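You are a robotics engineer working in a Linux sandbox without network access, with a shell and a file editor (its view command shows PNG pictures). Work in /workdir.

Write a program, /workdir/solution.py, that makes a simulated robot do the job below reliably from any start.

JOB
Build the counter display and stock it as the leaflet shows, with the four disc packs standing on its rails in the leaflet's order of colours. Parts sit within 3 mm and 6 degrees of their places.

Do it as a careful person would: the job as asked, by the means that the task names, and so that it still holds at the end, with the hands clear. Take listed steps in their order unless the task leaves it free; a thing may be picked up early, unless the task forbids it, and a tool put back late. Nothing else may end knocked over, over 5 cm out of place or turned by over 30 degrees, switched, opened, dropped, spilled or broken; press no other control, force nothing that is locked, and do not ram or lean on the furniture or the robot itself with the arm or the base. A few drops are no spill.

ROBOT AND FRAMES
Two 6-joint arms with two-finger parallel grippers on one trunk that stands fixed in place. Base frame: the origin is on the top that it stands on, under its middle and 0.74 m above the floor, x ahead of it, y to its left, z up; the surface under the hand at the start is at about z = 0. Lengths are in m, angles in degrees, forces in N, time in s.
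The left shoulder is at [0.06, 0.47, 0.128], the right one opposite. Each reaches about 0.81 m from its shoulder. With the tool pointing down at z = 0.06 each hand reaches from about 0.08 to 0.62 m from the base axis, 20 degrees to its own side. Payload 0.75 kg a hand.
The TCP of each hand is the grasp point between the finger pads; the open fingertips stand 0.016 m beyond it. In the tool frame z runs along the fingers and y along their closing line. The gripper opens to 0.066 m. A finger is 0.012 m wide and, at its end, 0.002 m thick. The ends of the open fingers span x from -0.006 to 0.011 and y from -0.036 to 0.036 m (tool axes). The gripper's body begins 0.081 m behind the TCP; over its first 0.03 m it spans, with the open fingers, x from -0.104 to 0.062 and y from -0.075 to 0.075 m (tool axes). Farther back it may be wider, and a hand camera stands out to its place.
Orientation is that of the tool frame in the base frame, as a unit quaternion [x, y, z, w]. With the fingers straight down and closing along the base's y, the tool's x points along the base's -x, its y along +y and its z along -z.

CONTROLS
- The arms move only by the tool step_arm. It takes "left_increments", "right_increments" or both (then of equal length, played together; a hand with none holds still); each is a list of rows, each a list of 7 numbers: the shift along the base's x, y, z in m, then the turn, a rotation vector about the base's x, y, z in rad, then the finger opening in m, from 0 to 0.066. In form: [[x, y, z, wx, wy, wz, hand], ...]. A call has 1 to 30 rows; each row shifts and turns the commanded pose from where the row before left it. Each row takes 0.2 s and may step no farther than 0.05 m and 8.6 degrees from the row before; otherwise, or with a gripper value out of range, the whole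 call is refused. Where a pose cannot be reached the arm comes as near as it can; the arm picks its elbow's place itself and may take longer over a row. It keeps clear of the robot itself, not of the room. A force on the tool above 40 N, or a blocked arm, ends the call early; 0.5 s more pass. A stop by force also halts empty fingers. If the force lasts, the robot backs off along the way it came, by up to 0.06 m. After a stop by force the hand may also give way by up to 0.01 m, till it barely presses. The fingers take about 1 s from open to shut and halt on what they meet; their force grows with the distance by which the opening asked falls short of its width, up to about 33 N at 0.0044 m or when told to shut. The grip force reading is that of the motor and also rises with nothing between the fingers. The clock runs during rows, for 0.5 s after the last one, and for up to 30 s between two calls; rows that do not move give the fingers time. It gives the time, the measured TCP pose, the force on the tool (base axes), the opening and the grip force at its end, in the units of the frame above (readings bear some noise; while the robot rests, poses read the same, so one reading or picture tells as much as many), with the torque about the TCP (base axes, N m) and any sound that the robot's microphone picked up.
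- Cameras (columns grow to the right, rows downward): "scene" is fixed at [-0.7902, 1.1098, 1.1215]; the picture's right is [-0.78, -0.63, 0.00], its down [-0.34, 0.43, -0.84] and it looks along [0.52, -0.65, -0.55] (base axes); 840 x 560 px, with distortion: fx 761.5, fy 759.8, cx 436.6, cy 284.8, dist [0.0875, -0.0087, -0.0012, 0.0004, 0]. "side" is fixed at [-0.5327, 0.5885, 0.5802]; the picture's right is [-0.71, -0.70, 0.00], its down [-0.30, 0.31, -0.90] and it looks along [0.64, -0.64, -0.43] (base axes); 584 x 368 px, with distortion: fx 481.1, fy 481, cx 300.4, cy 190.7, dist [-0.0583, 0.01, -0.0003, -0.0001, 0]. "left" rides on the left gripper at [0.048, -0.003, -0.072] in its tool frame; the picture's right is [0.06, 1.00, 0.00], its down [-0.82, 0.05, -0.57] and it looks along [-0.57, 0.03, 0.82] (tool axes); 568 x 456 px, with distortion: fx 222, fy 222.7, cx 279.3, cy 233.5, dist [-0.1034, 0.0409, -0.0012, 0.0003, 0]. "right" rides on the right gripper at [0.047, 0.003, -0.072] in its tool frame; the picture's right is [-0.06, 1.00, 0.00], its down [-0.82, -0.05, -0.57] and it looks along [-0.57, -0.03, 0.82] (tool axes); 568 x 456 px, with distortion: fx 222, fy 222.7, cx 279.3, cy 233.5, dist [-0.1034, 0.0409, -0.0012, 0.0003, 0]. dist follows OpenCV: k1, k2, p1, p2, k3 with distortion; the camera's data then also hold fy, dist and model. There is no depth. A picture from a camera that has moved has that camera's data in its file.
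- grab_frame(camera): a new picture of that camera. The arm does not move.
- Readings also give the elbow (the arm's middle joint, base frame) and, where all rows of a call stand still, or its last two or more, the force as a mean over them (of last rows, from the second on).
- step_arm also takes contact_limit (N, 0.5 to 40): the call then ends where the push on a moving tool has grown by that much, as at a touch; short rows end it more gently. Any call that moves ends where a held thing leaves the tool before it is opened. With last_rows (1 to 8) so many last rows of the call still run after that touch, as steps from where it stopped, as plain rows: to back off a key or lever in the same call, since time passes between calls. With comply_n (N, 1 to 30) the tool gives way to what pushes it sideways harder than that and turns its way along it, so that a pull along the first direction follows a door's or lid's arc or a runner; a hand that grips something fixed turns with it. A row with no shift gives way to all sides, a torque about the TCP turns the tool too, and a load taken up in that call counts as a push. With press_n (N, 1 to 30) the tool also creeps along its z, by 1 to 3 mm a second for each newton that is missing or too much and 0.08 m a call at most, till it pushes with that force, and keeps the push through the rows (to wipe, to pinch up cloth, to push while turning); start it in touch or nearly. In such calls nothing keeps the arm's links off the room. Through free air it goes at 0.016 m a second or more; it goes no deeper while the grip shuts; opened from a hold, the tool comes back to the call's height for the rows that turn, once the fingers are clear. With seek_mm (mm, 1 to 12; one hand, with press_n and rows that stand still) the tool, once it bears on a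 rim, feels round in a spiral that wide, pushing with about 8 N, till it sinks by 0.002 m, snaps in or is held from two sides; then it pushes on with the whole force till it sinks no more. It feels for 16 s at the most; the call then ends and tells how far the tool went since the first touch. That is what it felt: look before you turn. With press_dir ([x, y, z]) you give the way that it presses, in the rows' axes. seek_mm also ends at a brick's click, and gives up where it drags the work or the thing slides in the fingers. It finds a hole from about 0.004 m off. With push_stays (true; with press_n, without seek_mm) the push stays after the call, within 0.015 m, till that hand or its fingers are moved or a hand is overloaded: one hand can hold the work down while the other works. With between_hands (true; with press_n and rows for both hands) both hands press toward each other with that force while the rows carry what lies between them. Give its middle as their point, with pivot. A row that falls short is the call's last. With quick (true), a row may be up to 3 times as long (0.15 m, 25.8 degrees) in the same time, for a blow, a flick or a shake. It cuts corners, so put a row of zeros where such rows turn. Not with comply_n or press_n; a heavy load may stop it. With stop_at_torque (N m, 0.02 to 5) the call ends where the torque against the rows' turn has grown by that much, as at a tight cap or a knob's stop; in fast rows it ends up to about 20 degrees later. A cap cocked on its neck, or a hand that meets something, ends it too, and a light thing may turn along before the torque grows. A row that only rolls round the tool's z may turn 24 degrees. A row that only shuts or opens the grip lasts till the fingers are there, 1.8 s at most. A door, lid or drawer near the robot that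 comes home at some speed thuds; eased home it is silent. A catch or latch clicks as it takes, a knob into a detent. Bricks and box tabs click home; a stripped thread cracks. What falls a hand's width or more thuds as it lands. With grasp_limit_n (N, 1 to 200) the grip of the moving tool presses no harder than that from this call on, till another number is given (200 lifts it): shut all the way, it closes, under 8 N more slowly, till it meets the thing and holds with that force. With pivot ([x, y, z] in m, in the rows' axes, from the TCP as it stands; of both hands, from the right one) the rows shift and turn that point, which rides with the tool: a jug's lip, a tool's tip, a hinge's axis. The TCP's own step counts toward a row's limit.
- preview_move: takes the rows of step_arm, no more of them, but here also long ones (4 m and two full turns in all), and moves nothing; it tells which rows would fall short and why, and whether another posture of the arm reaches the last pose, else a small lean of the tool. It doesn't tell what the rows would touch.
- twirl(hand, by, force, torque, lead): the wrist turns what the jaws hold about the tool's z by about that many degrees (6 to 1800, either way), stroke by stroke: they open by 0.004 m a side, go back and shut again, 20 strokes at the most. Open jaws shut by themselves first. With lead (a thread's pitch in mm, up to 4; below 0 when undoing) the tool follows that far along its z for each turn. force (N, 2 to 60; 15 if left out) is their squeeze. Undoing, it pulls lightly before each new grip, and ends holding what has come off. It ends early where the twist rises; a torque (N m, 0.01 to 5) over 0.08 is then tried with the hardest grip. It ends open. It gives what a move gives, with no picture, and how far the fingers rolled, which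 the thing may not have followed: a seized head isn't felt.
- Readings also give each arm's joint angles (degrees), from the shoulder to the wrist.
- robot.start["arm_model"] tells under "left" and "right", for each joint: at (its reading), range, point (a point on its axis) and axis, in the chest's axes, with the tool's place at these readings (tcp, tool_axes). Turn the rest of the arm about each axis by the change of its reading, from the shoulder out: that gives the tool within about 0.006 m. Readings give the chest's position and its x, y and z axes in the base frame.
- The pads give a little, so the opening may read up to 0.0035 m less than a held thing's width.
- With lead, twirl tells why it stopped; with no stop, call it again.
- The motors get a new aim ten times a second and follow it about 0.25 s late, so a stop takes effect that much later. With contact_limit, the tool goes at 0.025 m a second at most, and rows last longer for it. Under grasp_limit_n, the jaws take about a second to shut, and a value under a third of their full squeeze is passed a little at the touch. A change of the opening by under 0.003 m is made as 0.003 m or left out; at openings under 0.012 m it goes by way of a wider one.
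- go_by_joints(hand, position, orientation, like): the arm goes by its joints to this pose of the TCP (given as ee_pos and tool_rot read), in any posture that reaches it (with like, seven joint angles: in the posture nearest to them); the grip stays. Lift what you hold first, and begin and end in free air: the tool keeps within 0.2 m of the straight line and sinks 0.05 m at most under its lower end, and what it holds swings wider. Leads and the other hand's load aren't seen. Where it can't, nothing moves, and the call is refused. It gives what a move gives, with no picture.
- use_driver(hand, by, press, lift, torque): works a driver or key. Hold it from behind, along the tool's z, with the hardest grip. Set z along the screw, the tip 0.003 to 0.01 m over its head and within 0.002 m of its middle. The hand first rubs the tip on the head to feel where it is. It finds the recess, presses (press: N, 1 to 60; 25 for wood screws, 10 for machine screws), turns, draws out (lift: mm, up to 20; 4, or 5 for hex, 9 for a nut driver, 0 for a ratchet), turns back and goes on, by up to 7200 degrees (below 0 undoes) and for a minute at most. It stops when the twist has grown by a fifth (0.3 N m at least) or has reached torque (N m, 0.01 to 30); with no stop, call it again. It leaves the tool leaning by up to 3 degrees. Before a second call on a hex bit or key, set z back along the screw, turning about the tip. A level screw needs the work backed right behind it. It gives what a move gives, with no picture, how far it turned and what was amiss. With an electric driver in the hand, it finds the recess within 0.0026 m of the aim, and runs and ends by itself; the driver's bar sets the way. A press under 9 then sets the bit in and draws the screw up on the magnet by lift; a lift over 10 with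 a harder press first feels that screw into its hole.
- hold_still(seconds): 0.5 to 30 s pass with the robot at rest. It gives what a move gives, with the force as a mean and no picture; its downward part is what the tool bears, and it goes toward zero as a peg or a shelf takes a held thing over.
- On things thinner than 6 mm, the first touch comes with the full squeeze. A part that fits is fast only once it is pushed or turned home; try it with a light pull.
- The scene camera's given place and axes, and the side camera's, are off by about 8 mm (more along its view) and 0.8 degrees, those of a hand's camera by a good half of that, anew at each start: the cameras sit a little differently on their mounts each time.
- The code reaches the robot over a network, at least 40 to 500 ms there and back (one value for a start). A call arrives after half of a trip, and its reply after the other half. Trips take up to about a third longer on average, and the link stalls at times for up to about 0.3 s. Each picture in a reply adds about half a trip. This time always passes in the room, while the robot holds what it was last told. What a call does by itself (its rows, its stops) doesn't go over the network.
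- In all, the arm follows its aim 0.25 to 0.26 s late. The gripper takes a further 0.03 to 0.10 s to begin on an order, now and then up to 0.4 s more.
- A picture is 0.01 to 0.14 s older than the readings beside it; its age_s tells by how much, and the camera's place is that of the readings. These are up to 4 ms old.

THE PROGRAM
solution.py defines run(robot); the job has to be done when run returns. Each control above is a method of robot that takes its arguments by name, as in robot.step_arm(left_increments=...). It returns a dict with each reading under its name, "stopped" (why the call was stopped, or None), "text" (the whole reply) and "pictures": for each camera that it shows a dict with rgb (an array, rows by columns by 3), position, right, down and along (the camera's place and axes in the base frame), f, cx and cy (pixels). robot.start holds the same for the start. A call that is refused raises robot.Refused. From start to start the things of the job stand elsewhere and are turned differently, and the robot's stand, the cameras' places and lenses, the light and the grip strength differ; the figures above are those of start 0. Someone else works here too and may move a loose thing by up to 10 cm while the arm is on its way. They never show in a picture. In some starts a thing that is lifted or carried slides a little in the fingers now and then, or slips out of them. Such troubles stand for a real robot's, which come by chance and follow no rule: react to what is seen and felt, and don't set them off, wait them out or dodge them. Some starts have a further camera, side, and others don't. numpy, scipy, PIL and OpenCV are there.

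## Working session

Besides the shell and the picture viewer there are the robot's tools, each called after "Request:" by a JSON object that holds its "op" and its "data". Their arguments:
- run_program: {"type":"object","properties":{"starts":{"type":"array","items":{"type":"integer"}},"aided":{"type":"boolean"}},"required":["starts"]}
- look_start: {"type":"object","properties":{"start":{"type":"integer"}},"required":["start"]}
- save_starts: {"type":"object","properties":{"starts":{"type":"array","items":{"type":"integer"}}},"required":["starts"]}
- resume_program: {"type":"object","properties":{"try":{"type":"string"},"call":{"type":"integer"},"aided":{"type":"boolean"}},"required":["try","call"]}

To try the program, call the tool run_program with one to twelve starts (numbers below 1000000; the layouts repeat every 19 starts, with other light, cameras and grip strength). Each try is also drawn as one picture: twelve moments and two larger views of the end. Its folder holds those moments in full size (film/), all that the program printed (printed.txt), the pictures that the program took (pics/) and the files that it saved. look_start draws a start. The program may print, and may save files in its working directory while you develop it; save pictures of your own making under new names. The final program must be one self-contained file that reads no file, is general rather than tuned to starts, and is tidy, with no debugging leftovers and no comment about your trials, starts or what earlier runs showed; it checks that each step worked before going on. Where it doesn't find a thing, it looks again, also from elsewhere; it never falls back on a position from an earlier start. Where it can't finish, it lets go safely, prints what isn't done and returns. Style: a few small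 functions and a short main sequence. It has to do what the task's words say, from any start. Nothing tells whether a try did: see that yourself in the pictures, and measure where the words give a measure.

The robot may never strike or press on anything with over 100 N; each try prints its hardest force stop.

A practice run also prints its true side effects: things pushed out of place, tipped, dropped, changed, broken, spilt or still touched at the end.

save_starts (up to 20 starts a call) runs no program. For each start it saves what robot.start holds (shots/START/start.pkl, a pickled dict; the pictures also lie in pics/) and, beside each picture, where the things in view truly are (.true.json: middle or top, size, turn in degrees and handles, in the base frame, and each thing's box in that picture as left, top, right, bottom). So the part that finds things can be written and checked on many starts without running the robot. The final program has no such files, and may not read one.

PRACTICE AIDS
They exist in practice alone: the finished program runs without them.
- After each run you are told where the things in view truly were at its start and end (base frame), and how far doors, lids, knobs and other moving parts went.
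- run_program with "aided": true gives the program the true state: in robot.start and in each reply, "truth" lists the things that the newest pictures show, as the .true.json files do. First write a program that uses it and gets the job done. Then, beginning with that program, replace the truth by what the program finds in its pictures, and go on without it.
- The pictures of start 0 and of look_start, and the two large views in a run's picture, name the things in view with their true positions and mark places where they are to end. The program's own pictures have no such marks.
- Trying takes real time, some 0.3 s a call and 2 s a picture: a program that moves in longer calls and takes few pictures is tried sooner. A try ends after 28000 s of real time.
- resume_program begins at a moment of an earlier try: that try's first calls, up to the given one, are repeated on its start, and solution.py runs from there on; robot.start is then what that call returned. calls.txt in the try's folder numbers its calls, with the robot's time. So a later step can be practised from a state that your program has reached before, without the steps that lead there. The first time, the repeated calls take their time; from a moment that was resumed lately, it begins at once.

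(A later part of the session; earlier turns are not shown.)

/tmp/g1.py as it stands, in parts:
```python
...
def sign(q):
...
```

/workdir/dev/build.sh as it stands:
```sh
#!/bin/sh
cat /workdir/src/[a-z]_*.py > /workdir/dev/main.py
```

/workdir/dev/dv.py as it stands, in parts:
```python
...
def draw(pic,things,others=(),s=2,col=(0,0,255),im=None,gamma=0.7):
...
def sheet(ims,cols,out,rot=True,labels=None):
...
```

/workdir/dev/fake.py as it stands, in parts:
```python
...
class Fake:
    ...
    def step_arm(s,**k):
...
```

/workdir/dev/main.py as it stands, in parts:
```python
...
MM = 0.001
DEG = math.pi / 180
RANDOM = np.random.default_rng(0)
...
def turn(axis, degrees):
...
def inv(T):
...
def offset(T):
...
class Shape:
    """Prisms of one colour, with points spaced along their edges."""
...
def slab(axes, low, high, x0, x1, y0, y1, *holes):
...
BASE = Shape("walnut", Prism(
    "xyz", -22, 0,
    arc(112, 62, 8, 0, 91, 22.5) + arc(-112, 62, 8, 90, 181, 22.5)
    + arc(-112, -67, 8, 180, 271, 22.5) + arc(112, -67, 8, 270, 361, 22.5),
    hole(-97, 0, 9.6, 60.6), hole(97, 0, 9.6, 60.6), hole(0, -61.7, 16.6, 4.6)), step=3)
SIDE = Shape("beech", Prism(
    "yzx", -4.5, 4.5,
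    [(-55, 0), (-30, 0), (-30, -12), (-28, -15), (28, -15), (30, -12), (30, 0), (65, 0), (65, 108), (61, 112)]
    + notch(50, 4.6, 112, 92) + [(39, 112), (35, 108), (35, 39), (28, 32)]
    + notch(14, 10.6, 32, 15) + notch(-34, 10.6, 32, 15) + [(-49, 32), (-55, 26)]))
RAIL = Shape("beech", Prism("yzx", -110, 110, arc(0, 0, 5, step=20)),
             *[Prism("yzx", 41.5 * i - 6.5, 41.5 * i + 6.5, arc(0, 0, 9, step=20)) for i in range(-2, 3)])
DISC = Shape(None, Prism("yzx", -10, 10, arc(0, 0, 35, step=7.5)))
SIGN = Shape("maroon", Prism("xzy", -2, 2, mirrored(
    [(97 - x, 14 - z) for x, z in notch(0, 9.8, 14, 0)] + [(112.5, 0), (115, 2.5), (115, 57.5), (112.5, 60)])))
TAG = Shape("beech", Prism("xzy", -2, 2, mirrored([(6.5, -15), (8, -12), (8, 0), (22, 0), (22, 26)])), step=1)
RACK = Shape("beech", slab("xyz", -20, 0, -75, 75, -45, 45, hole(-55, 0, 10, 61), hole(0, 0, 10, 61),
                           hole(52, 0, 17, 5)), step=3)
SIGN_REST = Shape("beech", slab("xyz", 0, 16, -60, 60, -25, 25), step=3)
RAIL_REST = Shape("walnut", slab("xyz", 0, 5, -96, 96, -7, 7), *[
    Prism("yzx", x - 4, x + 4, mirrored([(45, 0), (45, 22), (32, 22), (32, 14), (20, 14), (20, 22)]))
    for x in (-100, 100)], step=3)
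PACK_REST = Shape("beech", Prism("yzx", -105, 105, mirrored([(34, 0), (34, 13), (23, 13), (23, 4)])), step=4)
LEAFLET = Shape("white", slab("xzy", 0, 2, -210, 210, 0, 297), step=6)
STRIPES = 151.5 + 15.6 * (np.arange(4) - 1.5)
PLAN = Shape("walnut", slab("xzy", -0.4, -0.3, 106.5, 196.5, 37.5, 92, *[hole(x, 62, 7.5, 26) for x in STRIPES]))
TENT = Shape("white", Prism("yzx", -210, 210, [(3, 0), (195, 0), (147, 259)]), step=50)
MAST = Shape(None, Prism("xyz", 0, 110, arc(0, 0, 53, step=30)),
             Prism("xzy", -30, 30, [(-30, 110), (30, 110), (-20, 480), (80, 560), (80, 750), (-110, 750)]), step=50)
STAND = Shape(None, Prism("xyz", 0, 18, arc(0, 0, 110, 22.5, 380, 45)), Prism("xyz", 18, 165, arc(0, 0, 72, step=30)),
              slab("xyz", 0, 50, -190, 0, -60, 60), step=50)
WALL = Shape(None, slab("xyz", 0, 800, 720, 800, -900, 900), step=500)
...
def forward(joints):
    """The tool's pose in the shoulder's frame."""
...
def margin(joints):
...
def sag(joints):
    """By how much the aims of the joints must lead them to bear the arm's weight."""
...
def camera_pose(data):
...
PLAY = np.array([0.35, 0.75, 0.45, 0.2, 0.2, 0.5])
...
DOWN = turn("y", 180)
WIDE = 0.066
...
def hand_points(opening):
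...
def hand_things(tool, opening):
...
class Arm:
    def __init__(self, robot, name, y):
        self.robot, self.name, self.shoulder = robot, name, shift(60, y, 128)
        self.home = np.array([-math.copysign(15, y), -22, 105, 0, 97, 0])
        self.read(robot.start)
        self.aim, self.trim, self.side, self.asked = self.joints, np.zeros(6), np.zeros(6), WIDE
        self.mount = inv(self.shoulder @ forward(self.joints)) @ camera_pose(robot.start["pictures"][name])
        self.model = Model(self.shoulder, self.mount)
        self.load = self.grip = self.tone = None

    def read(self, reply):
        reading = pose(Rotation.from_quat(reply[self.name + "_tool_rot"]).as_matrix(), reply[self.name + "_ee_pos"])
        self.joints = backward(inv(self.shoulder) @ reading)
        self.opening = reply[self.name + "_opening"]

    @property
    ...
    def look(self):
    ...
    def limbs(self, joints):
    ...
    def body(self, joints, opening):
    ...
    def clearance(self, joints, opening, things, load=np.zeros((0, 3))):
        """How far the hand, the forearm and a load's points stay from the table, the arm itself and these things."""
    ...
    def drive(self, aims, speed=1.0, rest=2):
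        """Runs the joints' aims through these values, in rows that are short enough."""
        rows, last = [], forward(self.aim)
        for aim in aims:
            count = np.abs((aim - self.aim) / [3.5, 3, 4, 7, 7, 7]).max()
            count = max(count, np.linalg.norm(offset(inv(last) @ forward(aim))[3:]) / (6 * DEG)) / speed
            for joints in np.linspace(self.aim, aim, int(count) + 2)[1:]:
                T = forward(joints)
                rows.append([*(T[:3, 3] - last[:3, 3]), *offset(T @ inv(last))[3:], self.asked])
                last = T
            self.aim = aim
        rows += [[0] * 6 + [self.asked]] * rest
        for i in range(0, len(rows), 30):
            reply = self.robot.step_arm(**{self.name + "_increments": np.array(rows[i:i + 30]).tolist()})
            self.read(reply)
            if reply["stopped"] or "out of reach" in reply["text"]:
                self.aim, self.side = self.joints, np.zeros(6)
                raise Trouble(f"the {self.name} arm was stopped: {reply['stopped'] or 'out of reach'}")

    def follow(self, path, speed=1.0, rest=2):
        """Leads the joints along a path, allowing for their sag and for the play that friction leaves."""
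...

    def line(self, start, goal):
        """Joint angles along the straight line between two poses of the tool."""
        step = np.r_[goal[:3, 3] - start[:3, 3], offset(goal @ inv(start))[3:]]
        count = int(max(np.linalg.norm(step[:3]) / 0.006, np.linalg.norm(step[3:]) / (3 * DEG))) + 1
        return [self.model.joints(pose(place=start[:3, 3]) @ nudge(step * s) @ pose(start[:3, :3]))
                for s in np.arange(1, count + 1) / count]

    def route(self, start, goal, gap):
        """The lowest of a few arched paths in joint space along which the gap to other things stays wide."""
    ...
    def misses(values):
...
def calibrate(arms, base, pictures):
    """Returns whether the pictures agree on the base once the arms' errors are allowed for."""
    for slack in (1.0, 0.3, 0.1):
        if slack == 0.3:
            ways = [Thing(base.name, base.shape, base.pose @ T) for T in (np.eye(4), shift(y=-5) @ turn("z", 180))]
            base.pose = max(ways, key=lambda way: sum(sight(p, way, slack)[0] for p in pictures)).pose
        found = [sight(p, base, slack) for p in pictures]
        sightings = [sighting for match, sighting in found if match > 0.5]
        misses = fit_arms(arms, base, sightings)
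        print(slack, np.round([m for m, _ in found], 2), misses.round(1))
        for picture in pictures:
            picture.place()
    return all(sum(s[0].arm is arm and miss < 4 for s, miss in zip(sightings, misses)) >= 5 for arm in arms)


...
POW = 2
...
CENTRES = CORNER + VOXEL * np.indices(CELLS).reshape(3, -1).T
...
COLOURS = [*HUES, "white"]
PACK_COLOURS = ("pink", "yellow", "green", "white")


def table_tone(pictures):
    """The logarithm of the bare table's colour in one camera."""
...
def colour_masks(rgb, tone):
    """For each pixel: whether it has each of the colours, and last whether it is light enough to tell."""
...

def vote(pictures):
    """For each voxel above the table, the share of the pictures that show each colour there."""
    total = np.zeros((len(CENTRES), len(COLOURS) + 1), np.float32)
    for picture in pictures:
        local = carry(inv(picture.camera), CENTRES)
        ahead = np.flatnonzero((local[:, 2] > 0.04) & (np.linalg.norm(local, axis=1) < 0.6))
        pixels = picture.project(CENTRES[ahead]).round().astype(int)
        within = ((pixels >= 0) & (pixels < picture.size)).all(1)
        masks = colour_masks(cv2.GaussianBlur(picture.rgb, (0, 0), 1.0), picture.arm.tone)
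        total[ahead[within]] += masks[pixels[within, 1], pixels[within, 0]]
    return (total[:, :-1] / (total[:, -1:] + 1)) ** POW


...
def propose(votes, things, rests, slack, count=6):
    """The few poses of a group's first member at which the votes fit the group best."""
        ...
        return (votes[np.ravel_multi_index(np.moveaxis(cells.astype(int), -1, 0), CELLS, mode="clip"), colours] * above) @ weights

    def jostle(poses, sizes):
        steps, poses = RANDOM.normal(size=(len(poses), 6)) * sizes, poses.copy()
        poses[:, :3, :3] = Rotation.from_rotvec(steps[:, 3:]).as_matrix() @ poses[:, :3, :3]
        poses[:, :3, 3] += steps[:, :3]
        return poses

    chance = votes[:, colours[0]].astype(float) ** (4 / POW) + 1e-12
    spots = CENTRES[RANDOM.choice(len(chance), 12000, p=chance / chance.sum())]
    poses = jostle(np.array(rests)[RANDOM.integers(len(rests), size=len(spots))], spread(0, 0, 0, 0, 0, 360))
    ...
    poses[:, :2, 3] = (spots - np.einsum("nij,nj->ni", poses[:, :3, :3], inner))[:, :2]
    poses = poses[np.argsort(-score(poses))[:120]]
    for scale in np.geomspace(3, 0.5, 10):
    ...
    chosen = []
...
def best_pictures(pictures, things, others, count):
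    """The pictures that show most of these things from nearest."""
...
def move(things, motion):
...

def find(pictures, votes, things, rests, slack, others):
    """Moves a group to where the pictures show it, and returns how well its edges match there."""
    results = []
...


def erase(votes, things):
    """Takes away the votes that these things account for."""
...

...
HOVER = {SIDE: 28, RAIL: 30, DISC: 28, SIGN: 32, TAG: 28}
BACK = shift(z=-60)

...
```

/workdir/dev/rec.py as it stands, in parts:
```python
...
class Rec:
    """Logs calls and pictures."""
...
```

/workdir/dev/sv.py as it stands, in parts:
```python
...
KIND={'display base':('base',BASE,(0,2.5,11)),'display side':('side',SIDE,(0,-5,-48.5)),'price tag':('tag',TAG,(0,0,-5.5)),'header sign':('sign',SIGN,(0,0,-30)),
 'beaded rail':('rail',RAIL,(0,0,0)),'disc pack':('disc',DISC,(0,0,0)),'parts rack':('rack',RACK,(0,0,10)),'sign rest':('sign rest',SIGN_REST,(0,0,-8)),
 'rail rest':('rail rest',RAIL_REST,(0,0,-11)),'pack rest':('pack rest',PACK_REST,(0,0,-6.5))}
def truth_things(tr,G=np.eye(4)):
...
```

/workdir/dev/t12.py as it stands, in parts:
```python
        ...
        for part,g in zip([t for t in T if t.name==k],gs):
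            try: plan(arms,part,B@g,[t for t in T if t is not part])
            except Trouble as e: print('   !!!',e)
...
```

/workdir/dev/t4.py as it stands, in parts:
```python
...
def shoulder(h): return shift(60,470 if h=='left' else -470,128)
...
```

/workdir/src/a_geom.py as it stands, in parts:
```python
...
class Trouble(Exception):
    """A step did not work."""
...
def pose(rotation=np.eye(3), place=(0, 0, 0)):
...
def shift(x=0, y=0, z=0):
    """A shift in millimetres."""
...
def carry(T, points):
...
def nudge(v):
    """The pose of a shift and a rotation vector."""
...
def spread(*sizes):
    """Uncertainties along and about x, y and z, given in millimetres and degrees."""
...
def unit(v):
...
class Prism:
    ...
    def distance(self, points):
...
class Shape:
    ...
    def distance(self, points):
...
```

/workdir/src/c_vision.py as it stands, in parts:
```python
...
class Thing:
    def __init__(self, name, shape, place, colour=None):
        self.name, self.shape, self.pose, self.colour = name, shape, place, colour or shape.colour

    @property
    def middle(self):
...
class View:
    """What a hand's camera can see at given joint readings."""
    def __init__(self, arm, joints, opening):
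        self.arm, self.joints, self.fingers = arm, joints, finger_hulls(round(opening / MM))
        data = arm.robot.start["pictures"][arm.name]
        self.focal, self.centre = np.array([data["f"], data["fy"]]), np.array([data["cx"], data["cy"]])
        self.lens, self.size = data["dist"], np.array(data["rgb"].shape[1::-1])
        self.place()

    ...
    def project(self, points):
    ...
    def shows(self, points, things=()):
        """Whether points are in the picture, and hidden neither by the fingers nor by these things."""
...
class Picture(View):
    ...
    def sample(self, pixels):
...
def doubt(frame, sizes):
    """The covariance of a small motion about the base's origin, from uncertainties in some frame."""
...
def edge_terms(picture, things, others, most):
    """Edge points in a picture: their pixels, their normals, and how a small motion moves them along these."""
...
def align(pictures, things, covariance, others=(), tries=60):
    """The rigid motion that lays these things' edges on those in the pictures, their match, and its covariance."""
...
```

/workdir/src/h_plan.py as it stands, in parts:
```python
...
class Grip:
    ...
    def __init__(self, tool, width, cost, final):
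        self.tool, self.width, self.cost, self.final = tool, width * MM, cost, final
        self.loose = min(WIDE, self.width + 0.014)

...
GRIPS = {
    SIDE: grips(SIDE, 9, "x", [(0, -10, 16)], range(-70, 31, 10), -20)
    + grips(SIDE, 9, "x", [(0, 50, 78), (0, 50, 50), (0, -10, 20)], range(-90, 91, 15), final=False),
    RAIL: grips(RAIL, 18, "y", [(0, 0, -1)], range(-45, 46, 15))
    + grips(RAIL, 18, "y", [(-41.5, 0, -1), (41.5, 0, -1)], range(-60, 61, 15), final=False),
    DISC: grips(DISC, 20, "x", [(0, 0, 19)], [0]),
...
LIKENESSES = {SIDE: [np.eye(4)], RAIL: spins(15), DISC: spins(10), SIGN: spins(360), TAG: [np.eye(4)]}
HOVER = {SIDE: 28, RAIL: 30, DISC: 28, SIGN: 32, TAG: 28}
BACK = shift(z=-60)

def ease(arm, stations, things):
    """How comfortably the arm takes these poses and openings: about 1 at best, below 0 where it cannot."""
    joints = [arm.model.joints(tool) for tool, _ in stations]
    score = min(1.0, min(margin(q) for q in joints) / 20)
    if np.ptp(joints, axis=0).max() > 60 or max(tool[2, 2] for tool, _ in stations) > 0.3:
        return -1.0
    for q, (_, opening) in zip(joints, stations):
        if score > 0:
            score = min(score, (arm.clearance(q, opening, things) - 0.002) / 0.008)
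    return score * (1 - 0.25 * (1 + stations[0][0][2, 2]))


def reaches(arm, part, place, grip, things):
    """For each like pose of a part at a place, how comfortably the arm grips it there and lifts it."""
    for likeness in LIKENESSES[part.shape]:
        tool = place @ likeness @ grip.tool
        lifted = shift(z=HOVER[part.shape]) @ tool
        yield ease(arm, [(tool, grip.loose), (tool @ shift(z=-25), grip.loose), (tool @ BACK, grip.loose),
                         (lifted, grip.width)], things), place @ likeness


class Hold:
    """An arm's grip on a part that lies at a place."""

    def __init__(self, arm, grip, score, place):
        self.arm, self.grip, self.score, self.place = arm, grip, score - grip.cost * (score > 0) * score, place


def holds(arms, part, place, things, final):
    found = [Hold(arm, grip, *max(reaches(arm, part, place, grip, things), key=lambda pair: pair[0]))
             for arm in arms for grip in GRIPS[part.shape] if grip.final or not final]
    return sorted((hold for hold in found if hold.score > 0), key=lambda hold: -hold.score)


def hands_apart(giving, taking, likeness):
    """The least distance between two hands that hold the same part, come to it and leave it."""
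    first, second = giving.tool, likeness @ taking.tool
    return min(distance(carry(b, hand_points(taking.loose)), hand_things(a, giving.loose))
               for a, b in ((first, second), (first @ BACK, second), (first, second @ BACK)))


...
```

```bash
cd /workdir && python - <<'EOF'
s=open('src/h_plan.py').read()
a=s.index('def ease(')
s=s[:a]+'''def ease(arm, stations, things):
    """How comfortably the arm takes these poses and openings: 1 at best, 0 where it cannot."""
    joints = np.array([arm.model.joints(tool) for tool, _ in stations])
    reach = min(1.0, min(margin(q) for q in joints) / 15, (joints[:, 2].min() - 10) / 35)
    lean = 1 + stations[0][0][2, 2]
    if reach <= 0 or lean > 1.2 or np.ptp(joints, axis=0).max() > 60:
        return 0.0
    room = 1.0
    for q, (_, opening) in zip(joints, stations):
        room = min(room, (arm.clearance(q, opening, things) - 0.0015) / 0.008) if room > 0 else 0.0
    return reach * math.sqrt(max(room, 0)) * (1 - 0.25 * lean)


class Hold:
    """An arm's grip on a part at a place, in the most comfortable of the part's like poses there."""

    def __init__(self, arm, grip, part, place, opening, things):
        self.arm, self.grip, self.score, self.place = arm, grip, 0.0, place
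        for likeness in LIKENESSES[part.shape]:
            tool = place @ likeness @ grip.tool
            if (1 - grip.cost) * (0.75 - 0.25 * tool[2, 2]) > self.score:
                score = (1 - grip.cost) * ease(arm, [(tool, opening), (tool @ shift(z=-25), opening), (tool @ BACK, opening),
                                                     (shift(z=HOVER[part.shape]) @ tool, grip.width)], things)
                if score > self.score:
                    self.score, self.place = score, place @ likeness


def holds(arms, part, place, things, setting):
    found = [Hold(arm, grip, part, place, grip.snug if setting else grip.loose, things)
             for arm in arms for grip in GRIPS[part.shape] if grip.final or not setting]
    return [hold for hold in found if hold.score > 0]


def meeting(part, giver, taker, likeness, things):
    """A score and a pose in the air at which the part can pass from one hold to the other."""
    first, second = giver.grip.tool, likeness @ taker.grip.tool
    apart = min(distance(carry(b, hand_points(taker.grip.loose)), hand_things(a, giver.grip.loose))
                for a, b in ((first, second), (first @ BACK, second), (first, second @ BACK)))
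    upright = pose(Rotation.align_vectors([[0, 0, -1], [0, giver.arm.shoulder[1, 3], 0]],
                                          [unit(first[:3, 2] + second[:3, 2]), second[:3, 2] - first[:3, 2]],
                                          [np.inf, 1])[0].as_matrix())
    best = 0.0, None
    for _ in range(30 * int(apart > 0.005)):
        place = shift(*RANDOM.uniform((200, -130, 120), (380, 130, 260))) \\
            @ nudge(spread(0, 0, 0, 20, 20, 35) * RANDOM.normal(size=6)) @ upright
        score = min(1.0, (apart - 0.005) / 0.01) * (1 - place[2, 3])
        for hold, tool, other, far in ((giver, first, taker, second), (taker, second, giver, first)):
            if score > best[0]:
                score *= ease(hold.arm, [(place @ tool, WIDE), (place @ tool @ BACK, WIDE)],
                              things + other.arm.limbs(other.arm.model.joints(place @ far)))
        if score > best[0] and min(carry(place, part.shape.points)[:, 2].min(),
                                   distance(carry(place, part.shape.points[::6]), things)) > 0.025:
            best = score, place
    return best


def plan(picks, sets, part, things):
    """The hold that picks a part up, the one that sets it in, and where they meet if they are of two arms."""
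    best = max(((a.score * b.score, a, b, None) for a in picks for b in sets if a.arm is b.arm and a.grip is b.grip),
               key=lambda entry: entry[0], default=(0.0, None, None, None))
    passes = [(a, b, likeness) for a in picks for b in sets if a.arm is not b.arm for likeness in LIKENESSES[part.shape]
              if -0.85 < a.grip.tool[:3, 2] @ (likeness @ b.grip.tool)[:3, 2] < 0.5]
    passes.sort(key=lambda entry: -entry[0].score * entry[1].score * RANDOM.uniform(0.6, 1))
    for a, b, likeness in passes[:150]:
        if 0.25 * a.score * b.score > best[0]:
            score, place = meeting(part, a, b, likeness, things)
            best = max(best, (0.4 * a.score * b.score * score, a, b, (place, likeness)), key=lambda entry: entry[0])
    print(f"{part.name:5} {best[0]:.2f}", *[f"{h.arm.name} {h.score:.2f} tilt {math.acos(-(h.place @ h.grip.tool)[2, 2]) / DEG:.0f} elbow {h.arm.model.joints(h.place @ h.grip.tool)[2]:.0f}" for h in best[1:3] if h],
          "HANDOVER" if best[3] else "", len(picks), len(sets))
    if best[0] <= 0:
        raise Trouble(f"no way to grip the {part.name} and set it in")
    return best[1:]
'''
s=s.replace("self.loose = min(WIDE, self.width + 0.014)","self.loose, self.snug = self.width + 0.014, self.width + 0.008")
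open('src/h_plan.py','w').write(s)
s=open('dev/t12.py').read()
s=s.replace("try: plan(arms,part,B@g,[t for t in T if t is not part])","o=[t for t in T if t is not part]\n            try: plan(holds(arms,part,part.pose,o,False),holds(arms,part,B@g,o,True),part,o)")
open('dev/t12.py','w').write(s)
EOF
dev/build.sh; cd dev; export OMP_NUM_THREADS=1 OPENBLAS_NUM_THREADS=1; python t12.py $(seq 0 2 37) > /tmp/a & python t12.py $(seq 1 2 37) > /tmp/b; wait; cat /tmp/a /tmp/b | awk '/^start/{s=$0;next} /^time/{next} /HAND|!!!/||($2<0.25){print s" | "$0}'; grep time /tmp/a | tr '\n' ' '
```

```text
start 4 [0.35 0.02] -101 | disc  0.25 right 1.00 tilt 0 elbow 87 left 1.00 tilt 0 elbow 61 HANDOVER 2 2
start 6 [ 0.41 -0.02] 98 | side  0.00  36 1
start 6 [ 0.41 -0.02] 98 |    !!! no way to grip the side and set it in
start 6 [ 0.41 -0.02] 98 | disc  0.19 right 1.00 tilt 0 elbow 133 left 0.73 tilt 20 elbow 54 HANDOVER 2 2
start 6 [ 0.41 -0.02] 98 | tag   0.00  33 0
start 6 [ 0.41 -0.02] 98 |    !!! no way to grip the tag and set it in
start 12 [0.25 0.03] -3 | side  0.20 left 1.00 tilt 0 elbow 70 right 0.67 tilt 70 elbow 98 HANDOVER 41 11
start 12 [0.25 0.03] -3 | tag   0.00  43 10
start 12 [0.25 0.03] -3 |    !!! no way to grip the tag and set it in
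start 14 [0.34 0.01] -11 | side  0.19 left 0.90 tilt 0 elbow 73 right 0.67 tilt 70 elbow 92 HANDOVER 33 10
start 14 [0.34 0.01] -11 | tag   0.00  38 11
start 14 [0.34 0.01] -11 |    !!! no way to grip the tag and set it in
start 16 [ 0.35 -0.04] -88 | side  0.19 left 0.82 tilt 15 elbow 58 right 0.72 tilt 50 elbow 110 HANDOVER 34 11
start 18 [ 0.2  -0.03] 101 | side  0.12 left 0.94 tilt 15 elbow 64 right 0.45 tilt 50 elbow 70 HANDOVER 38 7
start 20 [0.26 0.02] -150 | sign  0.22 left 0.77 tilt 30 elbow 109 left 0.29 tilt 30 elbow 39  46 42
start 24 [ 0.24 -0.03] -92 | side  0.21 left 1.00 tilt 0 elbow 68 right 0.67 tilt 70 elbow 108 HANDOVER 35 13
start 26 [0.29 0.02] -79 | side  0.21 left 0.67 tilt 40 elbow 132 left 0.32 tilt 40 elbow 32  36 13
start 28 [ 0.22 -0.03] -146 | sign  0.23 left 0.87 tilt 30 elbow 142 right 0.87 tilt 30 elbow 97 HANDOVER 54 34
start 32 [ 0.37 -0.03] -91 | side  0.00  44 6
start 32 [ 0.37 -0.03] -91 |    !!! no way to grip the side and set it in
start 36 [ 0.31 -0.03] -94 | side  0.18 left 0.87 tilt 15 elbow 57 right 0.69 tilt 60 elbow 108 HANDOVER 40 12
start 1 [0.26 0.02] -150 | sign  0.22 left 0.77 tilt 30 elbow 109 left 0.29 tilt 30 elbow 39  46 42
start 5 [ 0.24 -0.03] -92 | side  0.21 left 1.00 tilt 0 elbow 68 right 0.67 tilt 70 elbow 108 HANDOVER 35 13
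start 7 [0.29 0.02] -79 | side  0.21 left 0.63 tilt 50 elbow 137 left 0.33 tilt 50 elbow 32  36 13
start 9 [ 0.22 -0.03] -146 | sign  0.24 left 0.87 tilt 30 elbow 143 right 0.87 tilt 30 elbow 95 HANDOVER 54 34
start 13 [ 0.37 -0.03] -91 | side  0.00  44 6
start 13 [ 0.37 -0.03] -91 |    !!! no way to grip the side and set it in
start 17 [ 0.31 -0.03] -94 | side  0.18 left 0.84 tilt 15 elbow 58 right 0.72 tilt 50 elbow 107 HANDOVER 40 12
start 23 [0.35 0.02] -101 | disc  0.26 right 1.00 tilt 0 elbow 87 left 1.00 tilt 0 elbow 61 HANDOVER 2 2
start 25 [ 0.41 -0.02] 98 | side  0.00  36 1
start 25 [ 0.41 -0.02] 98 |    !!! no way to grip the side and set it in
start 25 [ 0.41 -0.02] 98 | disc  0.19 right 1.00 tilt 0 elbow 135 left 0.73 tilt 20 elbow 54 HANDOVER 2 2
start 25 [ 0.41 -0.02] 98 | tag   0.00  33 0
start 25 [ 0.41 -0.02] 98 |    !!! no way to grip the tag and set it in
start 31 [0.25 0.03] -3 | side  0.21 left 1.00 tilt 0 elbow 67 right 0.67 tilt 70 elbow 98 HANDOVER 41 11
start 31 [0.25 0.03] -3 | tag   0.00  43 10
start 31 [0.25 0.03] -3 |    !!! no way to grip the tag and set it in
start 33 [0.34 0.01] -11 | side  0.18 left 0.86 tilt 15 elbow 57 right 0.67 tilt 70 elbow 92 HANDOVER 33 10
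start 33 [0.34 0.01] -11 | tag   0.00  38 11
start 33 [0.34 0.01] -11 |    !!! no way to grip the tag and set it in
start 35 [ 0.35 -0.04] -88 | side  0.20 left 1.00 tilt 0 elbow 69 right 0.67 tilt 70 elbow 113 HANDOVER 34 11
start 37 [ 0.2  -0.03] 101 | side  0.12 left 0.94 tilt 15 elbow 64 right 0.45 tilt 50 elbow 70 HANDOVER 38 7
time 10 time 11 time 11 time 10 time 11 time 11 time 12 time 11 time 10 time 11 time 11 time 11 time 11 time 11 time 10 time 10 time 10 time 10 time 10 
```

```bash
cd /workdir
python - <<'EOF'
s=open('src/c_vision.py').read()
s=s.replace('''        data = arm.robot.start["pictures"][arm.name]
        self.focal, self.centre = np.array([data["f"], data["fy"]]), np.array([data["cx"], data["cy"]])
        self.lens, self.size = data["dist"], np.array(data["rgb"].shape[1::-1])
''','''        self.focal, self.centre, self.size, self.lens = arm.optics
''')
s=s.replace('''    def __init__(self, name, shape, place, colour=None):
        self.name, self.shape, self.pose, self.colour = name, shape, place, colour or shape.colour
''','''    def __init__(self, name, shape, place, colour=None, carrier=None):
        self.name, self.shape, self.pose = name, shape, place
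        self.colour, self.carrier = colour or shape.colour, carrier
''')
open('src/c_vision.py','w').write(s)

s=open('src/e_arm.py').read()
s=s.replace('''        self.mount = inv(self.shoulder @ forward(self.joints)) @ camera_pose(robot.start["pictures"][name])
''','''        data = robot.start["pictures"][name]
        self.optics = (np.array([data["f"], data["fy"]]), np.array([data["cx"], data["cy"]]),
                       np.array(data["rgb"].shape[1::-1]), data["dist"])
        self.mount = inv(self.shoulder @ forward(self.joints)) @ camera_pose(data)
''')
s=s.replace('''    def line(self''','''    def anchor(self):
        """Sets the robot's commanded pose to the joints' aims, from which all rows are counted."""
        T = self.shoulder @ forward(self.aim)
        self.read(self.robot.go_by_joints(hand=self.name, position=T[:3, 3].tolist(), like=self.posture,
                                          orientation=Rotation.from_matrix(T[:3, :3]).as_quat().tolist()))

    def grasp(self, opening):
        self.asked = opening
        self.drive([], rest=4)

    def slide(self, goal, speed=1.0):
        self.follow(self.line(self.tool, goal), speed)

    def settle(self, tool, within=0.001, tries=4):
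        """Brings the tool to a pose nearby; a dying wiggle frees the joints of their friction."""
        goal = self.model.joints(tool)
        for _ in range(tries):
            centre = goal + sag(goal) + self.trim
            self.drive([centre + size * PLAY for size in np.repeat([1.5, -1.3, 1.1, -0.9, 0.7, -0.5, 0], 2)])
            self.side = np.zeros(6)
            error = offset(inv(tool) @ self.tool)
            print("      settle", (error / spread(1, 1, 1, 1, 1, 1)).round(1))
            if np.linalg.norm(error * [1, 1, 1, 0.1, 0.1, 0.1]) < within:
                return
            self.trim = np.clip(self.trim + 0.8 * (goal - self.joints), -2, 2)

    def line(self''')
s=s.replace('''        self.opening = reply[self.name + "_opening"]
''','''        self.opening, self.posture = reply[self.name + "_opening"], reply[self.name + "_joint angles"]
''')
open('src/e_arm.py','w').write(s)

s=open('src/g_find.py').read()
s=s.replace("POW = 2\n","").replace("** POW","** 2").replace("** (4 / POW)","** 2")
s=s.replace('''def vote(pictures):
    """For each voxel above the table, the share of the pictures that show each colour there."""''','''def vote(pictures, screen=None):
    """For each voxel, how well the pictures agree on each colour there, leaving out what has a screen behind it."""''')
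s=s.replace('''        total[ahead[within]] +=''','''        if screen is not None:
            eye, ends = carry(inv(screen.pose), picture.camera[:3, 3]), carry(inv(screen.pose), CENTRES[ahead])
            reach = eye[1] / (eye[1] - ends[:, 1] + 1e-9)
            hits = eye + reach[:, None] * (ends - eye)
            within &= (reach < 0) | ((hits < screen.shape.low - 0.004) | (hits > screen.shape.high + 0.004)).any(1)
        total[ahead[within]] +=''')
a=s.index('    chance = votes'); b=s.index('    poses = poses[np.argsort')
s=s[:a]+'''    seeds = RANDOM.choice(np.flatnonzero(weights > 0), 12000)
    poses = jostle(np.array(rests)[RANDOM.integers(len(rests), size=len(seeds))], spread(0, 0, 0, 0, 0, 360))
    poses[:, :2, 3] = -np.einsum("nij,nj->ni", poses[:, :2, :3], points[seeds])
    for colour in set(colours):
        chance, these = votes[:, colour].astype(float) ** 2 + 1e-12, colours[seeds] == colour
        poses[these, :2, 3] += CENTRES[RANDOM.choice(len(chance), these.sum(), p=chance / chance.sum()), :2]
'''+s[b:]
a=s.index('def find('); b=s.index('def erase(')
s=s[:a]+'''def refine(pictures, things, sizes, others):
    """Moves things together to where the pictures show them nearby, and returns how well they match there."""
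    motion, match, _ = align(pictures, things, doubt(pose(place=things[0].middle), sizes), others)
    if match > FAIR:
        move(things, motion)
    return match


def find(pictures, votes, things, rests, slack, others):
    """Moves a group to where the pictures show it best, and returns how well its edges match there."""
    best = 0.0, 0.0, things[0].pose
    for _ in range(3):
        for place, merit in propose(votes, things, rests, slack):
            move(things, place @ inv(things[0].pose))
            match = refine(best_pictures(pictures, things, others, 5), things, slack + SLIGHT, others)
            best = max(best, (match + merit, match, things[0].pose), key=lambda entry: entry[0])
        if best[1] > GOOD:
            break
    move(things, best[2] @ inv(things[0].pose))
    print("   found", things[0].name, things[0].colour, round(best[1], 2), round(best[0] - best[1], 2), things[0].middle.round(3))
    return best[1]


'''+s[b:]
s=s.replace('PACK_COLOURS = ("pink", "yellow", "green", "white")\n','''PACK_COLOURS = ("pink", "yellow", "green", "white")
FAIR, GOOD = 0.45, 0.62
SLIGHT, FLAT, LOOSE = spread(1, 1, 1, 0.3, 0.3, 0.3), spread(3, 3, 0, 0, 0, 2), spread(3, 3, 2, 4, 4, 4)
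''')
s+='''

def read_order(pictures, plan, others):
    """The packs' colours from left to right in the leaflet's view from above."""
    tally = np.zeros((4, len(COLOURS) + 1))
    for picture in best_pictures(pictures, [plan], others, 4):
        for counts, x in zip(tally, STRIPES):
            points = carry(plan.pose, np.array([(x + dx, -1, z) for dx in (-1.5, 1.5) for z in range(54, 71, 2)]) * MM)
            colours = picture.sample(picture.project(points)[None])[0][picture.shows(points, others)]
            counts += colour_masks(colours, picture.arm.tone).sum(0)
    tally[:, COLOURS.index("white")] = 0
    scores = {order: sum(counts[COLOURS.index(c)] / max(counts[-1], 1) for counts, c in zip(tally, order))
              for order in itertools.permutations(PACK_COLOURS)}
    order = max(scores, key=scores.get)
    print("   order", order, scores[order])
    if scores[order] < 1.5:
        raise Trouble("the leaflet's order of colours could not be read")
    return order
'''
open('src/g_find.py','w').write(s)
s=open('src/f_calib.py').read().replace("        print(slack, np.round([m for m, _ in found], 2), misses.round(1))\n","")
s=s.replace("    return all(sum(","    print('   calibration', np.round([m for m, _ in found], 2), misses.round(1))\n    return all(sum(")
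open('src/f_calib.py','w').write(s)
EOF
cat > src/i_bench.py <<'EOF'


# ---------------------------------------------------------------- the bench and what is on it

UNKNOWN = Thing("unknown", Shape(None, slab("xyz", 0, 130, -100, 720, -700, 700), slab("xyz", 0, 270, 450, 720, -700, 700),
                                 step=500), np.eye(4))
MIDDLE = (0.29, 0.01, 0.02)
SPOTS = ((0.5, 0, 0.1), (0.46, 0.28, 0), (0.3, 0.38, 0), (0.15, 0.25, 0), (0.14, 0, 0))


class Bench:
    def __init__(self, robot):
        self.arms = [Arm(robot, "left", 470), Arm(robot, "right", -470)]
        self.fixed = [Thing("mast", MAST, np.eye(4)), Thing("wall", WALL, np.eye(4)),
                      Thing("stand", STAND, shift(60, 470)), Thing("stand", STAND, shift(60, -470))]
        self.things, self.unknown = [], [UNKNOWN]

    def other(self, arm):
        return self.arms[arm is self.arms[0]]

    def named(self, name):
        return [thing for thing in self.things if thing.name == name]

    def group(self, carrier):
        return [carrier] + [thing for thing in self.things if thing.carrier is carrier]

    def without(self, *left_out):
        return [thing for thing in self.things + self.fixed if thing not in left_out]

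    def around(self, arm, *left_out):
        """All that one arm has to keep clear of, and that may hide something from its camera."""
        other = self.other(arm)
        return self.without(arm.load, *left_out) + other.body(other.joints, other.opening)

    def travel(self, arm, joints):
        things = self.around(arm) + self.unknown
        load = carry(inv(arm.grip), arm.load.shape.points[::4]) if arm.load else np.zeros((0, 3))
        arm.trim = np.zeros(6)
        arm.follow(arm.route(arm.joints, joints, lambda q: arm.clearance(q, max(arm.opening, arm.asked), things, load)),
                   0.6 if arm.load else 1.0, rest=3)

    def park(self, arm):
        if np.abs(arm.joints - arm.home).max() > 5:
            self.travel(arm, arm.home)

    def views(self, arm, target, distances, count, avoid=()):
        """Joint angles, drawn at random, at which the hand is in the clear and its camera faces the target."""
        found, things = [], self.around(arm) + self.unknown + list(avoid)
        for _ in range(40 * count):
            yaw, pitch, roll, far = RANDOM.uniform((-180, -30, -20, distances[0]), (180, 40, 20, distances[1]))
            tool = turn("z", yaw) @ turn("y", -pitch) @ turn("x", roll) @ DOWN
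            tool[:3, 3] = target - tool[:3, :3] @ (arm.mount[:3, 3] + far * np.array([-0.35, 0, 0.94]))
            joints = arm.model.joints(tool)
            if len(found) < count and margin(joints) > 10 and arm.clearance(joints, WIDE, things) > 0.025:
                found.append(joints)
        return found

    def tour(self, arm, targets, distances, each):
        """Pictures of each target from postures that differ as much as may be."""
        self.park(self.other(arm))
        stops, pictures = [], []
        for target in targets:
            choice, chosen = np.array(self.views(arm, np.array(target), distances, 12 * each)), [0]
            while len(chosen) < min(each, len(choice)):
                chosen.append(np.linalg.norm((choice[:, None] - choice[chosen]) * [1, 1, 1, 1, 1, 0.5], axis=2).min(1).argmax())
            stops += [choice[i] for i in chosen if i < len(choice)]
        while stops:
            joints = stops.pop(np.argmin([np.abs((q - arm.joints) / [1, 1, 1, 2, 2, 2]).max() for q in stops]))
            try:
                self.travel(arm, joints)
                pictures.append(arm.look())
            except Trouble as trouble:
                print(f"A view was left out: {trouble}.")
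        return pictures

    def survey(self):
        return [picture for arm in self.arms for picture in self.tour(
            arm, np.array(SPOTS) * [1, np.sign(arm.shoulder[1, 3]), 1], (0.27, 0.36), 2)]

    def watch(self, arm, things, avoid=()):
        """Brings a hand's camera to where it tells most about these things."""
        others, prior = self.around(arm, *things), np.linalg.inv(doubt(things[0].pose, LOOSE))

        def worth(joints):
            J = edge_terms(View(arm, joints, WIDE), things, others, 2000)[2]
            return np.linalg.slogdet(J.T @ J / 10 + prior)[1]

        choice = self.views(arm, things[0].middle, (0.15, 0.28), 60, avoid)
        if not choice:
            raise Trouble(f"no clear view of the {things[0].name}")
        arm.asked = WIDE
        self.travel(arm, max(choice, key=worth))


def get_bearings(bench):
    """Finds the base, and from it the arms' errors; returns the pictures."""
    for arm in bench.arms:
        bench.park(arm)
        arm.anchor()
    base, target = Thing("base", BASE, shift(z=22)), MIDDLE
    for _ in range(4):
        pictures = [picture for arm in bench.arms for picture in bench.tour(arm, [target], (0.22, 0.34), 7)]
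        for arm in bench.arms:
            arm.tone = table_tone([picture for picture in pictures if picture.arm is arm])
        base.pose = propose(vote(pictures), [base], [shift(z=22)], FLAT)[0][0]
        if calibrate(bench.arms, base, pictures):
            bench.things = [base]
            return pictures
        target = base.middle
    raise Trouble("the base was not found")


def supplies():
    """The other things of the job in groups that stand together, each with its carrier first."""
    def carried(carrier, *parts):
        return [carrier] + [Thing(name, shape, place, carrier=carrier) for name, shape, place in parts]

    leaning = shift(z=5) @ turn("x", -29.3)
    return [carried(Thing("plan", PLAN, leaning), ("leaflet", LEAFLET, leaning)),
            carried(Thing("rack", RACK, shift(z=20)), ("side", SIDE, shift(-55, 0, 20)), ("side", SIDE, shift(0, 0, 20)),
                    ("tag", TAG, shift(52, 0, 20))),
            carried(Thing("sign rest", SIGN_REST, np.eye(4)), ("sign", SIGN, shift(z=5))),
            carried(Thing("rail rest", RAIL_REST, np.eye(4)), ("rail", RAIL, shift(0, -26, 19)), ("rail", RAIL, shift(0, 26, 19))),
            [Thing("pack rest", PACK_REST, np.eye(4))],
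            *[[Thing("pack", DISC, shift(z=35), colour)] for colour in PACK_COLOURS]]


PACK_RESTS = [shift(z=35), shift(z=10) @ turn("y", 90), shift(z=30) @ turn("y", 45)]


def take_stock(bench, pictures):
    """Finds everything else, looking again for what is missing; returns the leaflet's order of colours."""
    missing = supplies()
    for _ in range(3):
        pictures = pictures + bench.survey()
        votes = None
        for group in list(missing):
            if votes is None:
                votes = vote(pictures, *bench.named("leaflet"))
                erase(votes, bench.without())
            rests, slack = (PACK_RESTS, LOOSE) if group[0].shape is DISC else ([group[0].pose], FLAT)
            if find(pictures, votes, group, rests, slack, bench.things) > FAIR + 0.05:
                missing.remove(group)
                bench.things += group
                erase(votes, group)
                if group[0].shape is PLAN:
                    bench.fixed.append(Thing("tent", TENT, group[0].pose @ turn("x", 29.3) @ shift(z=-5)))
                    votes = None
        if not missing:
            bench.unknown = []
            plan = bench.named("plan")[0]
            return read_order(pictures, plan, bench.without(*bench.group(plan)))
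    raise Trouble("not found: " + ", ".join(group[-1].name for group in missing))
EOF
cat > src/j_handle.py <<'EOF'


# ---------------------------------------------------------------- handling parts

def pick(bench, part, hold):
    """Grips a part where it stands and lifts it clear."""
    arm, grip = hold.arm, hold.grip
    bench.park(bench.other(arm))
    part.pose, arm.asked = hold.place, grip.loose
    bench.travel(arm, arm.model.joints(part.pose @ grip.tool @ BACK))
    before = part.pose
    match = refine([arm.look()], [part], spread(2, 2, 1, 1.5, 1.5, 1.5), bench.around(arm, part))
    print("   pick", part.name, round(match, 2), (offset(inv(before) @ part.pose) / spread(1, 1, 1, 1, 1, 1)).round(1))
    if match < FAIR:
        raise Trouble(f"the {part.name} is not where it was")
    tool = part.pose @ grip.tool
    arm.settle(tool @ shift(z=-40), 0.0015)
    arm.slide(tool)
    print("      at", (offset(inv(tool) @ arm.tool) / spread(1, 1, 1, 1, 1, 1)).round(1))
    arm.grasp(0.0)
    error = offset(inv(tool) @ arm.tool)
    print("      shut", (error / spread(1, 1, 1, 1, 1, 1)).round(1), arm.opening)
    if abs(arm.opening - grip.width + 0.001) > 0.0025:
        raise Trouble(f"the fingers missed the {part.name}")
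    arm.load, arm.grip, part.carrier = part, grip.tool @ nudge(error * [1, 0, 1, 0, 1, 0]), None
    arm.slide(shift(z=HOVER[part.shape]) @ arm.tool, 0.5)


def measure(bench, arm):
    """Sees with both cameras where the display stands and how the part lies in the fingers."""
    part, display = arm.load, bench.group(bench.things[0])
    pictures = [arm.look(), bench.other(arm).look()]
    hands = [thing for each in bench.arms for thing in each.limbs(each.joints)] + hand_things(arm.tool, arm.opening)[:1]
    part.pose = arm.tool @ inv(arm.grip)
    fingers = hand_things(arm.tool, arm.opening)[1:]
    before = part.pose, display[0].pose
    m1 = refine(pictures, display, spread(1.5, 1.5, 0.5, 0.2, 0.2, 1), bench.without(*display) + hands + fingers)
    motion, m2, _ = align(pictures, [part], doubt(arm.tool, spread(2.5, 1, 2, 1.5, 3, 1.5)), bench.without(part) + hands + fingers)
    part.pose = motion @ part.pose
    arm.grip = inv(part.pose) @ arm.tool
    print("   measure", round(m1, 2), round(m2, 2), *[(offset(inv(a) @ b) / spread(1, 1, 1, 1, 1, 1)).round(1)
                                                     for a, b in zip(before, (part.pose, display[0].pose))])
    if min(m1, m2) < FAIR:
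        raise Trouble(f"the {part.name} was not seen over its place")
EOF
sed -i 's/^BACK = shift(z=-60)/BACK = shift(z=-50)/' src/h_plan.py
cat > dev/runner.py <<'EOF'
"""Dev harness: logging, overlays, checkpoints."""
import sys,os,pickle,time,traceback; sys.path.insert(0,'/workdir/dev')
import main as M
from main import *
from rec import Rec
import sv
np.set_printoptions(suppress=True,linewidth=200)
S1=spread(1,1,1,1,1,1)
NAMED={id(v):k for k,v in vars(M).items() if isinstance(v,(Shape,Thing))}
for sh,gs in GRIPS.items():
    for i,g in enumerate(gs): NAMED[id(g)]=(NAMED[id(sh)],i)
class Pk(pickle.Pickler):
    def persistent_id(s,o): return 'robot' if isinstance(o,Rec) else NAMED.get(id(o))
def save(robot,state,tag=''):
    Pk(open(f'ck_{robot.n}.pkl','wb')).dump(state); print('CHECKPOINT',robot.n,tag)
def restore(robot,path):
    class Un(pickle.Unpickler):
        def persistent_load(s,k): return robot if k=='robot' else getattr(M,k) if isinstance(k,str) else GRIPS[getattr(M,k[0])][k[1]]
    return Un(open(path,'rb')).load()
COUNT=[0]; _align=M.align; ON=[True]
def align_hook(pictures,things,cov,others=(),tries=60):
    r=_align(pictures,things,cov,others,tries)
    if ON[0] and len(pictures)<=2 and tries==60:
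        th=[Thing(t.name,t.shape,r[0]@t.pose) for t in things]; COUNT[0]+=1
        os.makedirs('my',exist_ok=True)
        sv.sheet([sv.draw(p,th,others,s=1.5) for p in pictures],len(pictures),f'my/{COUNT[0]:03d}_{things[0].name}.jpg',labels=[f'{COUNT[0]} {things[0].name} {r[1]:.2f}'])
    return r
M.align=align_hook
EOF
cat > solution.py <<'EOF'
import sys; sys.path.insert(0,'/workdir/dev')
from runner import *
def run(robot):
    robot=Rec(robot); t0=time.process_time()
    bench=Bench(robot); order=take_stock(bench,get_bearings(bench)); save(robot,(bench,order),'stock'); print(time.process_time()-t0)
    base=bench.things[0]; part=bench.named('side')[1]
    rel=max((shift(-97),shift(97)),key=lambda T:(base.pose@T)[1,3]); goal=base.pose@rel; o=bench.without(part)
    a,b,where=plan(holds(bench.arms,part,part.pose,o,False),holds(bench.arms,part,goal,o,True),part,o)
    pick(bench,part,a); arm=a.arm
    hover=shift(z=28)@goal
    bench.travel(arm,arm.model.joints(hover@arm.grip)); part.pose=arm.tool@inv(arm.grip)
    bench.watch(bench.other(arm),[part],arm.body(arm.model.joints(goal@arm.grip@BACK),WIDE))
    measure(bench,arm); save(robot,(bench,order,rel),'hover')
    arm.settle(shift(z=22)@base.pose@rel@arm.grip); measure(bench,arm)
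EOF
dev/build.sh; cd dev; cat > t13.py <<'EOF'
from runner import *
from fake import Fake
f=Fake(3); f.go_by_joints=lambda **k:f.step_arm()
_s=f.step_arm
f.step_arm=lambda **k:dict(_s(**k),**{'left_joint angles':0,'right_joint angles':0})
b=Bench(f); t0=time.time()
for a in b.arms: b.park(a); a.anchor()
print(len(b.survey()),f.rows,time.time()-t0)
EOF
python t13.py
```

```text
Traceback (most recent call last):
  File "/workdir/dev/t13.py", line 8, in <module>
    print(len(b.survey()),f.rows,time.time()-t0)
              ~~~~~~~~^^
  File "/workdir/dev/main.py", line 998, in survey
    return [picture for arm in self.arms for picture in self.tour(
                                                        ~~~~~~~~~^
  File "/workdir/dev/main.py", line 991, in tour
    self.travel(arm, joints)
    ~~~~~~~~~~~^^^^^^^^^^^^^
  File "/workdir/dev/main.py", line 960, in travel
    arm.follow(arm.route(arm.joints, joints, lambda q: arm.clearance(q, max(arm.opening, arm.asked), things, load)),
    ~~~~~~~~~~^^^^^^^^^^^^^^^^^^^^^^^^^^^^^^^^^^^^^^^^^^^^^^^^^^^^^^^^^^^^^^^^^^^^^^^^^^^^^^^^^^^^^^^^^^^^^^^^^^^^^^
  File "/workdir/dev/main.py", line 538, in follow
    self.drive(aims, speed, rest)
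    ~~~~~~~~~~^^^^^^^^^^^^^^^^^^^
  File "/workdir/dev/main.py", line 525, in drive
    reply = self.robot.step_arm(**{self.name + "_increments": np.array(rows[i:i + 30]).tolist()})
  File "/workdir/dev/t13.py", line 5, in <lambda>
    f.step_arm=lambda **k:dict(_s(**k),**{'left_joint angles':0,'right_joint angles':0})
                               ~~^^^^^
  File "/workdir/dev/fake.py", line 10, in step_arm
    assert np.linalg.norm(r[:3])<.05 and np.linalg.norm(r[3:6])<8.6*DEG,r
           ^^^^^^^^^^^^^^^^^^^^^^^^^^^^^^^^^^^^^^^^^^^^^^^^^^^^^^^^^^^^
AssertionError: [-0.0015739847477721503, -0.00864144068081879, -0.0016921408655941883, 0.030405939596564357, -0.012846436590454544, -0.1507464568963769, 0.066]
```

```bash
cd /workdir && python - <<'EOF'
s=open('src/e_arm.py').read()
s=s.replace('''            count = max(count, np.linalg.norm(offset(inv(last) @ forward(aim))[3:]) / (6 * DEG)) / speed
''','''            for joints in np.linspace(self.aim, aim, 5):
                rate = offset(inv(forward(joints)) @ forward(joints + (aim - self.aim) / 100)) * 100
                count = max(count, np.linalg.norm(rate[:3]) / 0.04, np.linalg.norm(rate[3:]) / (7.5 * DEG))
''').replace("int(count) + 2)[1:]:\n                T = forward","int(count / speed) + 2)[1:]:\n                T = forward")
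open('src/e_arm.py','w').write(s)
EOF
dev/build.sh; cd dev; python t13.py; wc -l main.py
```

```text
20 391 1.5108792781829834
1120 main.py
```

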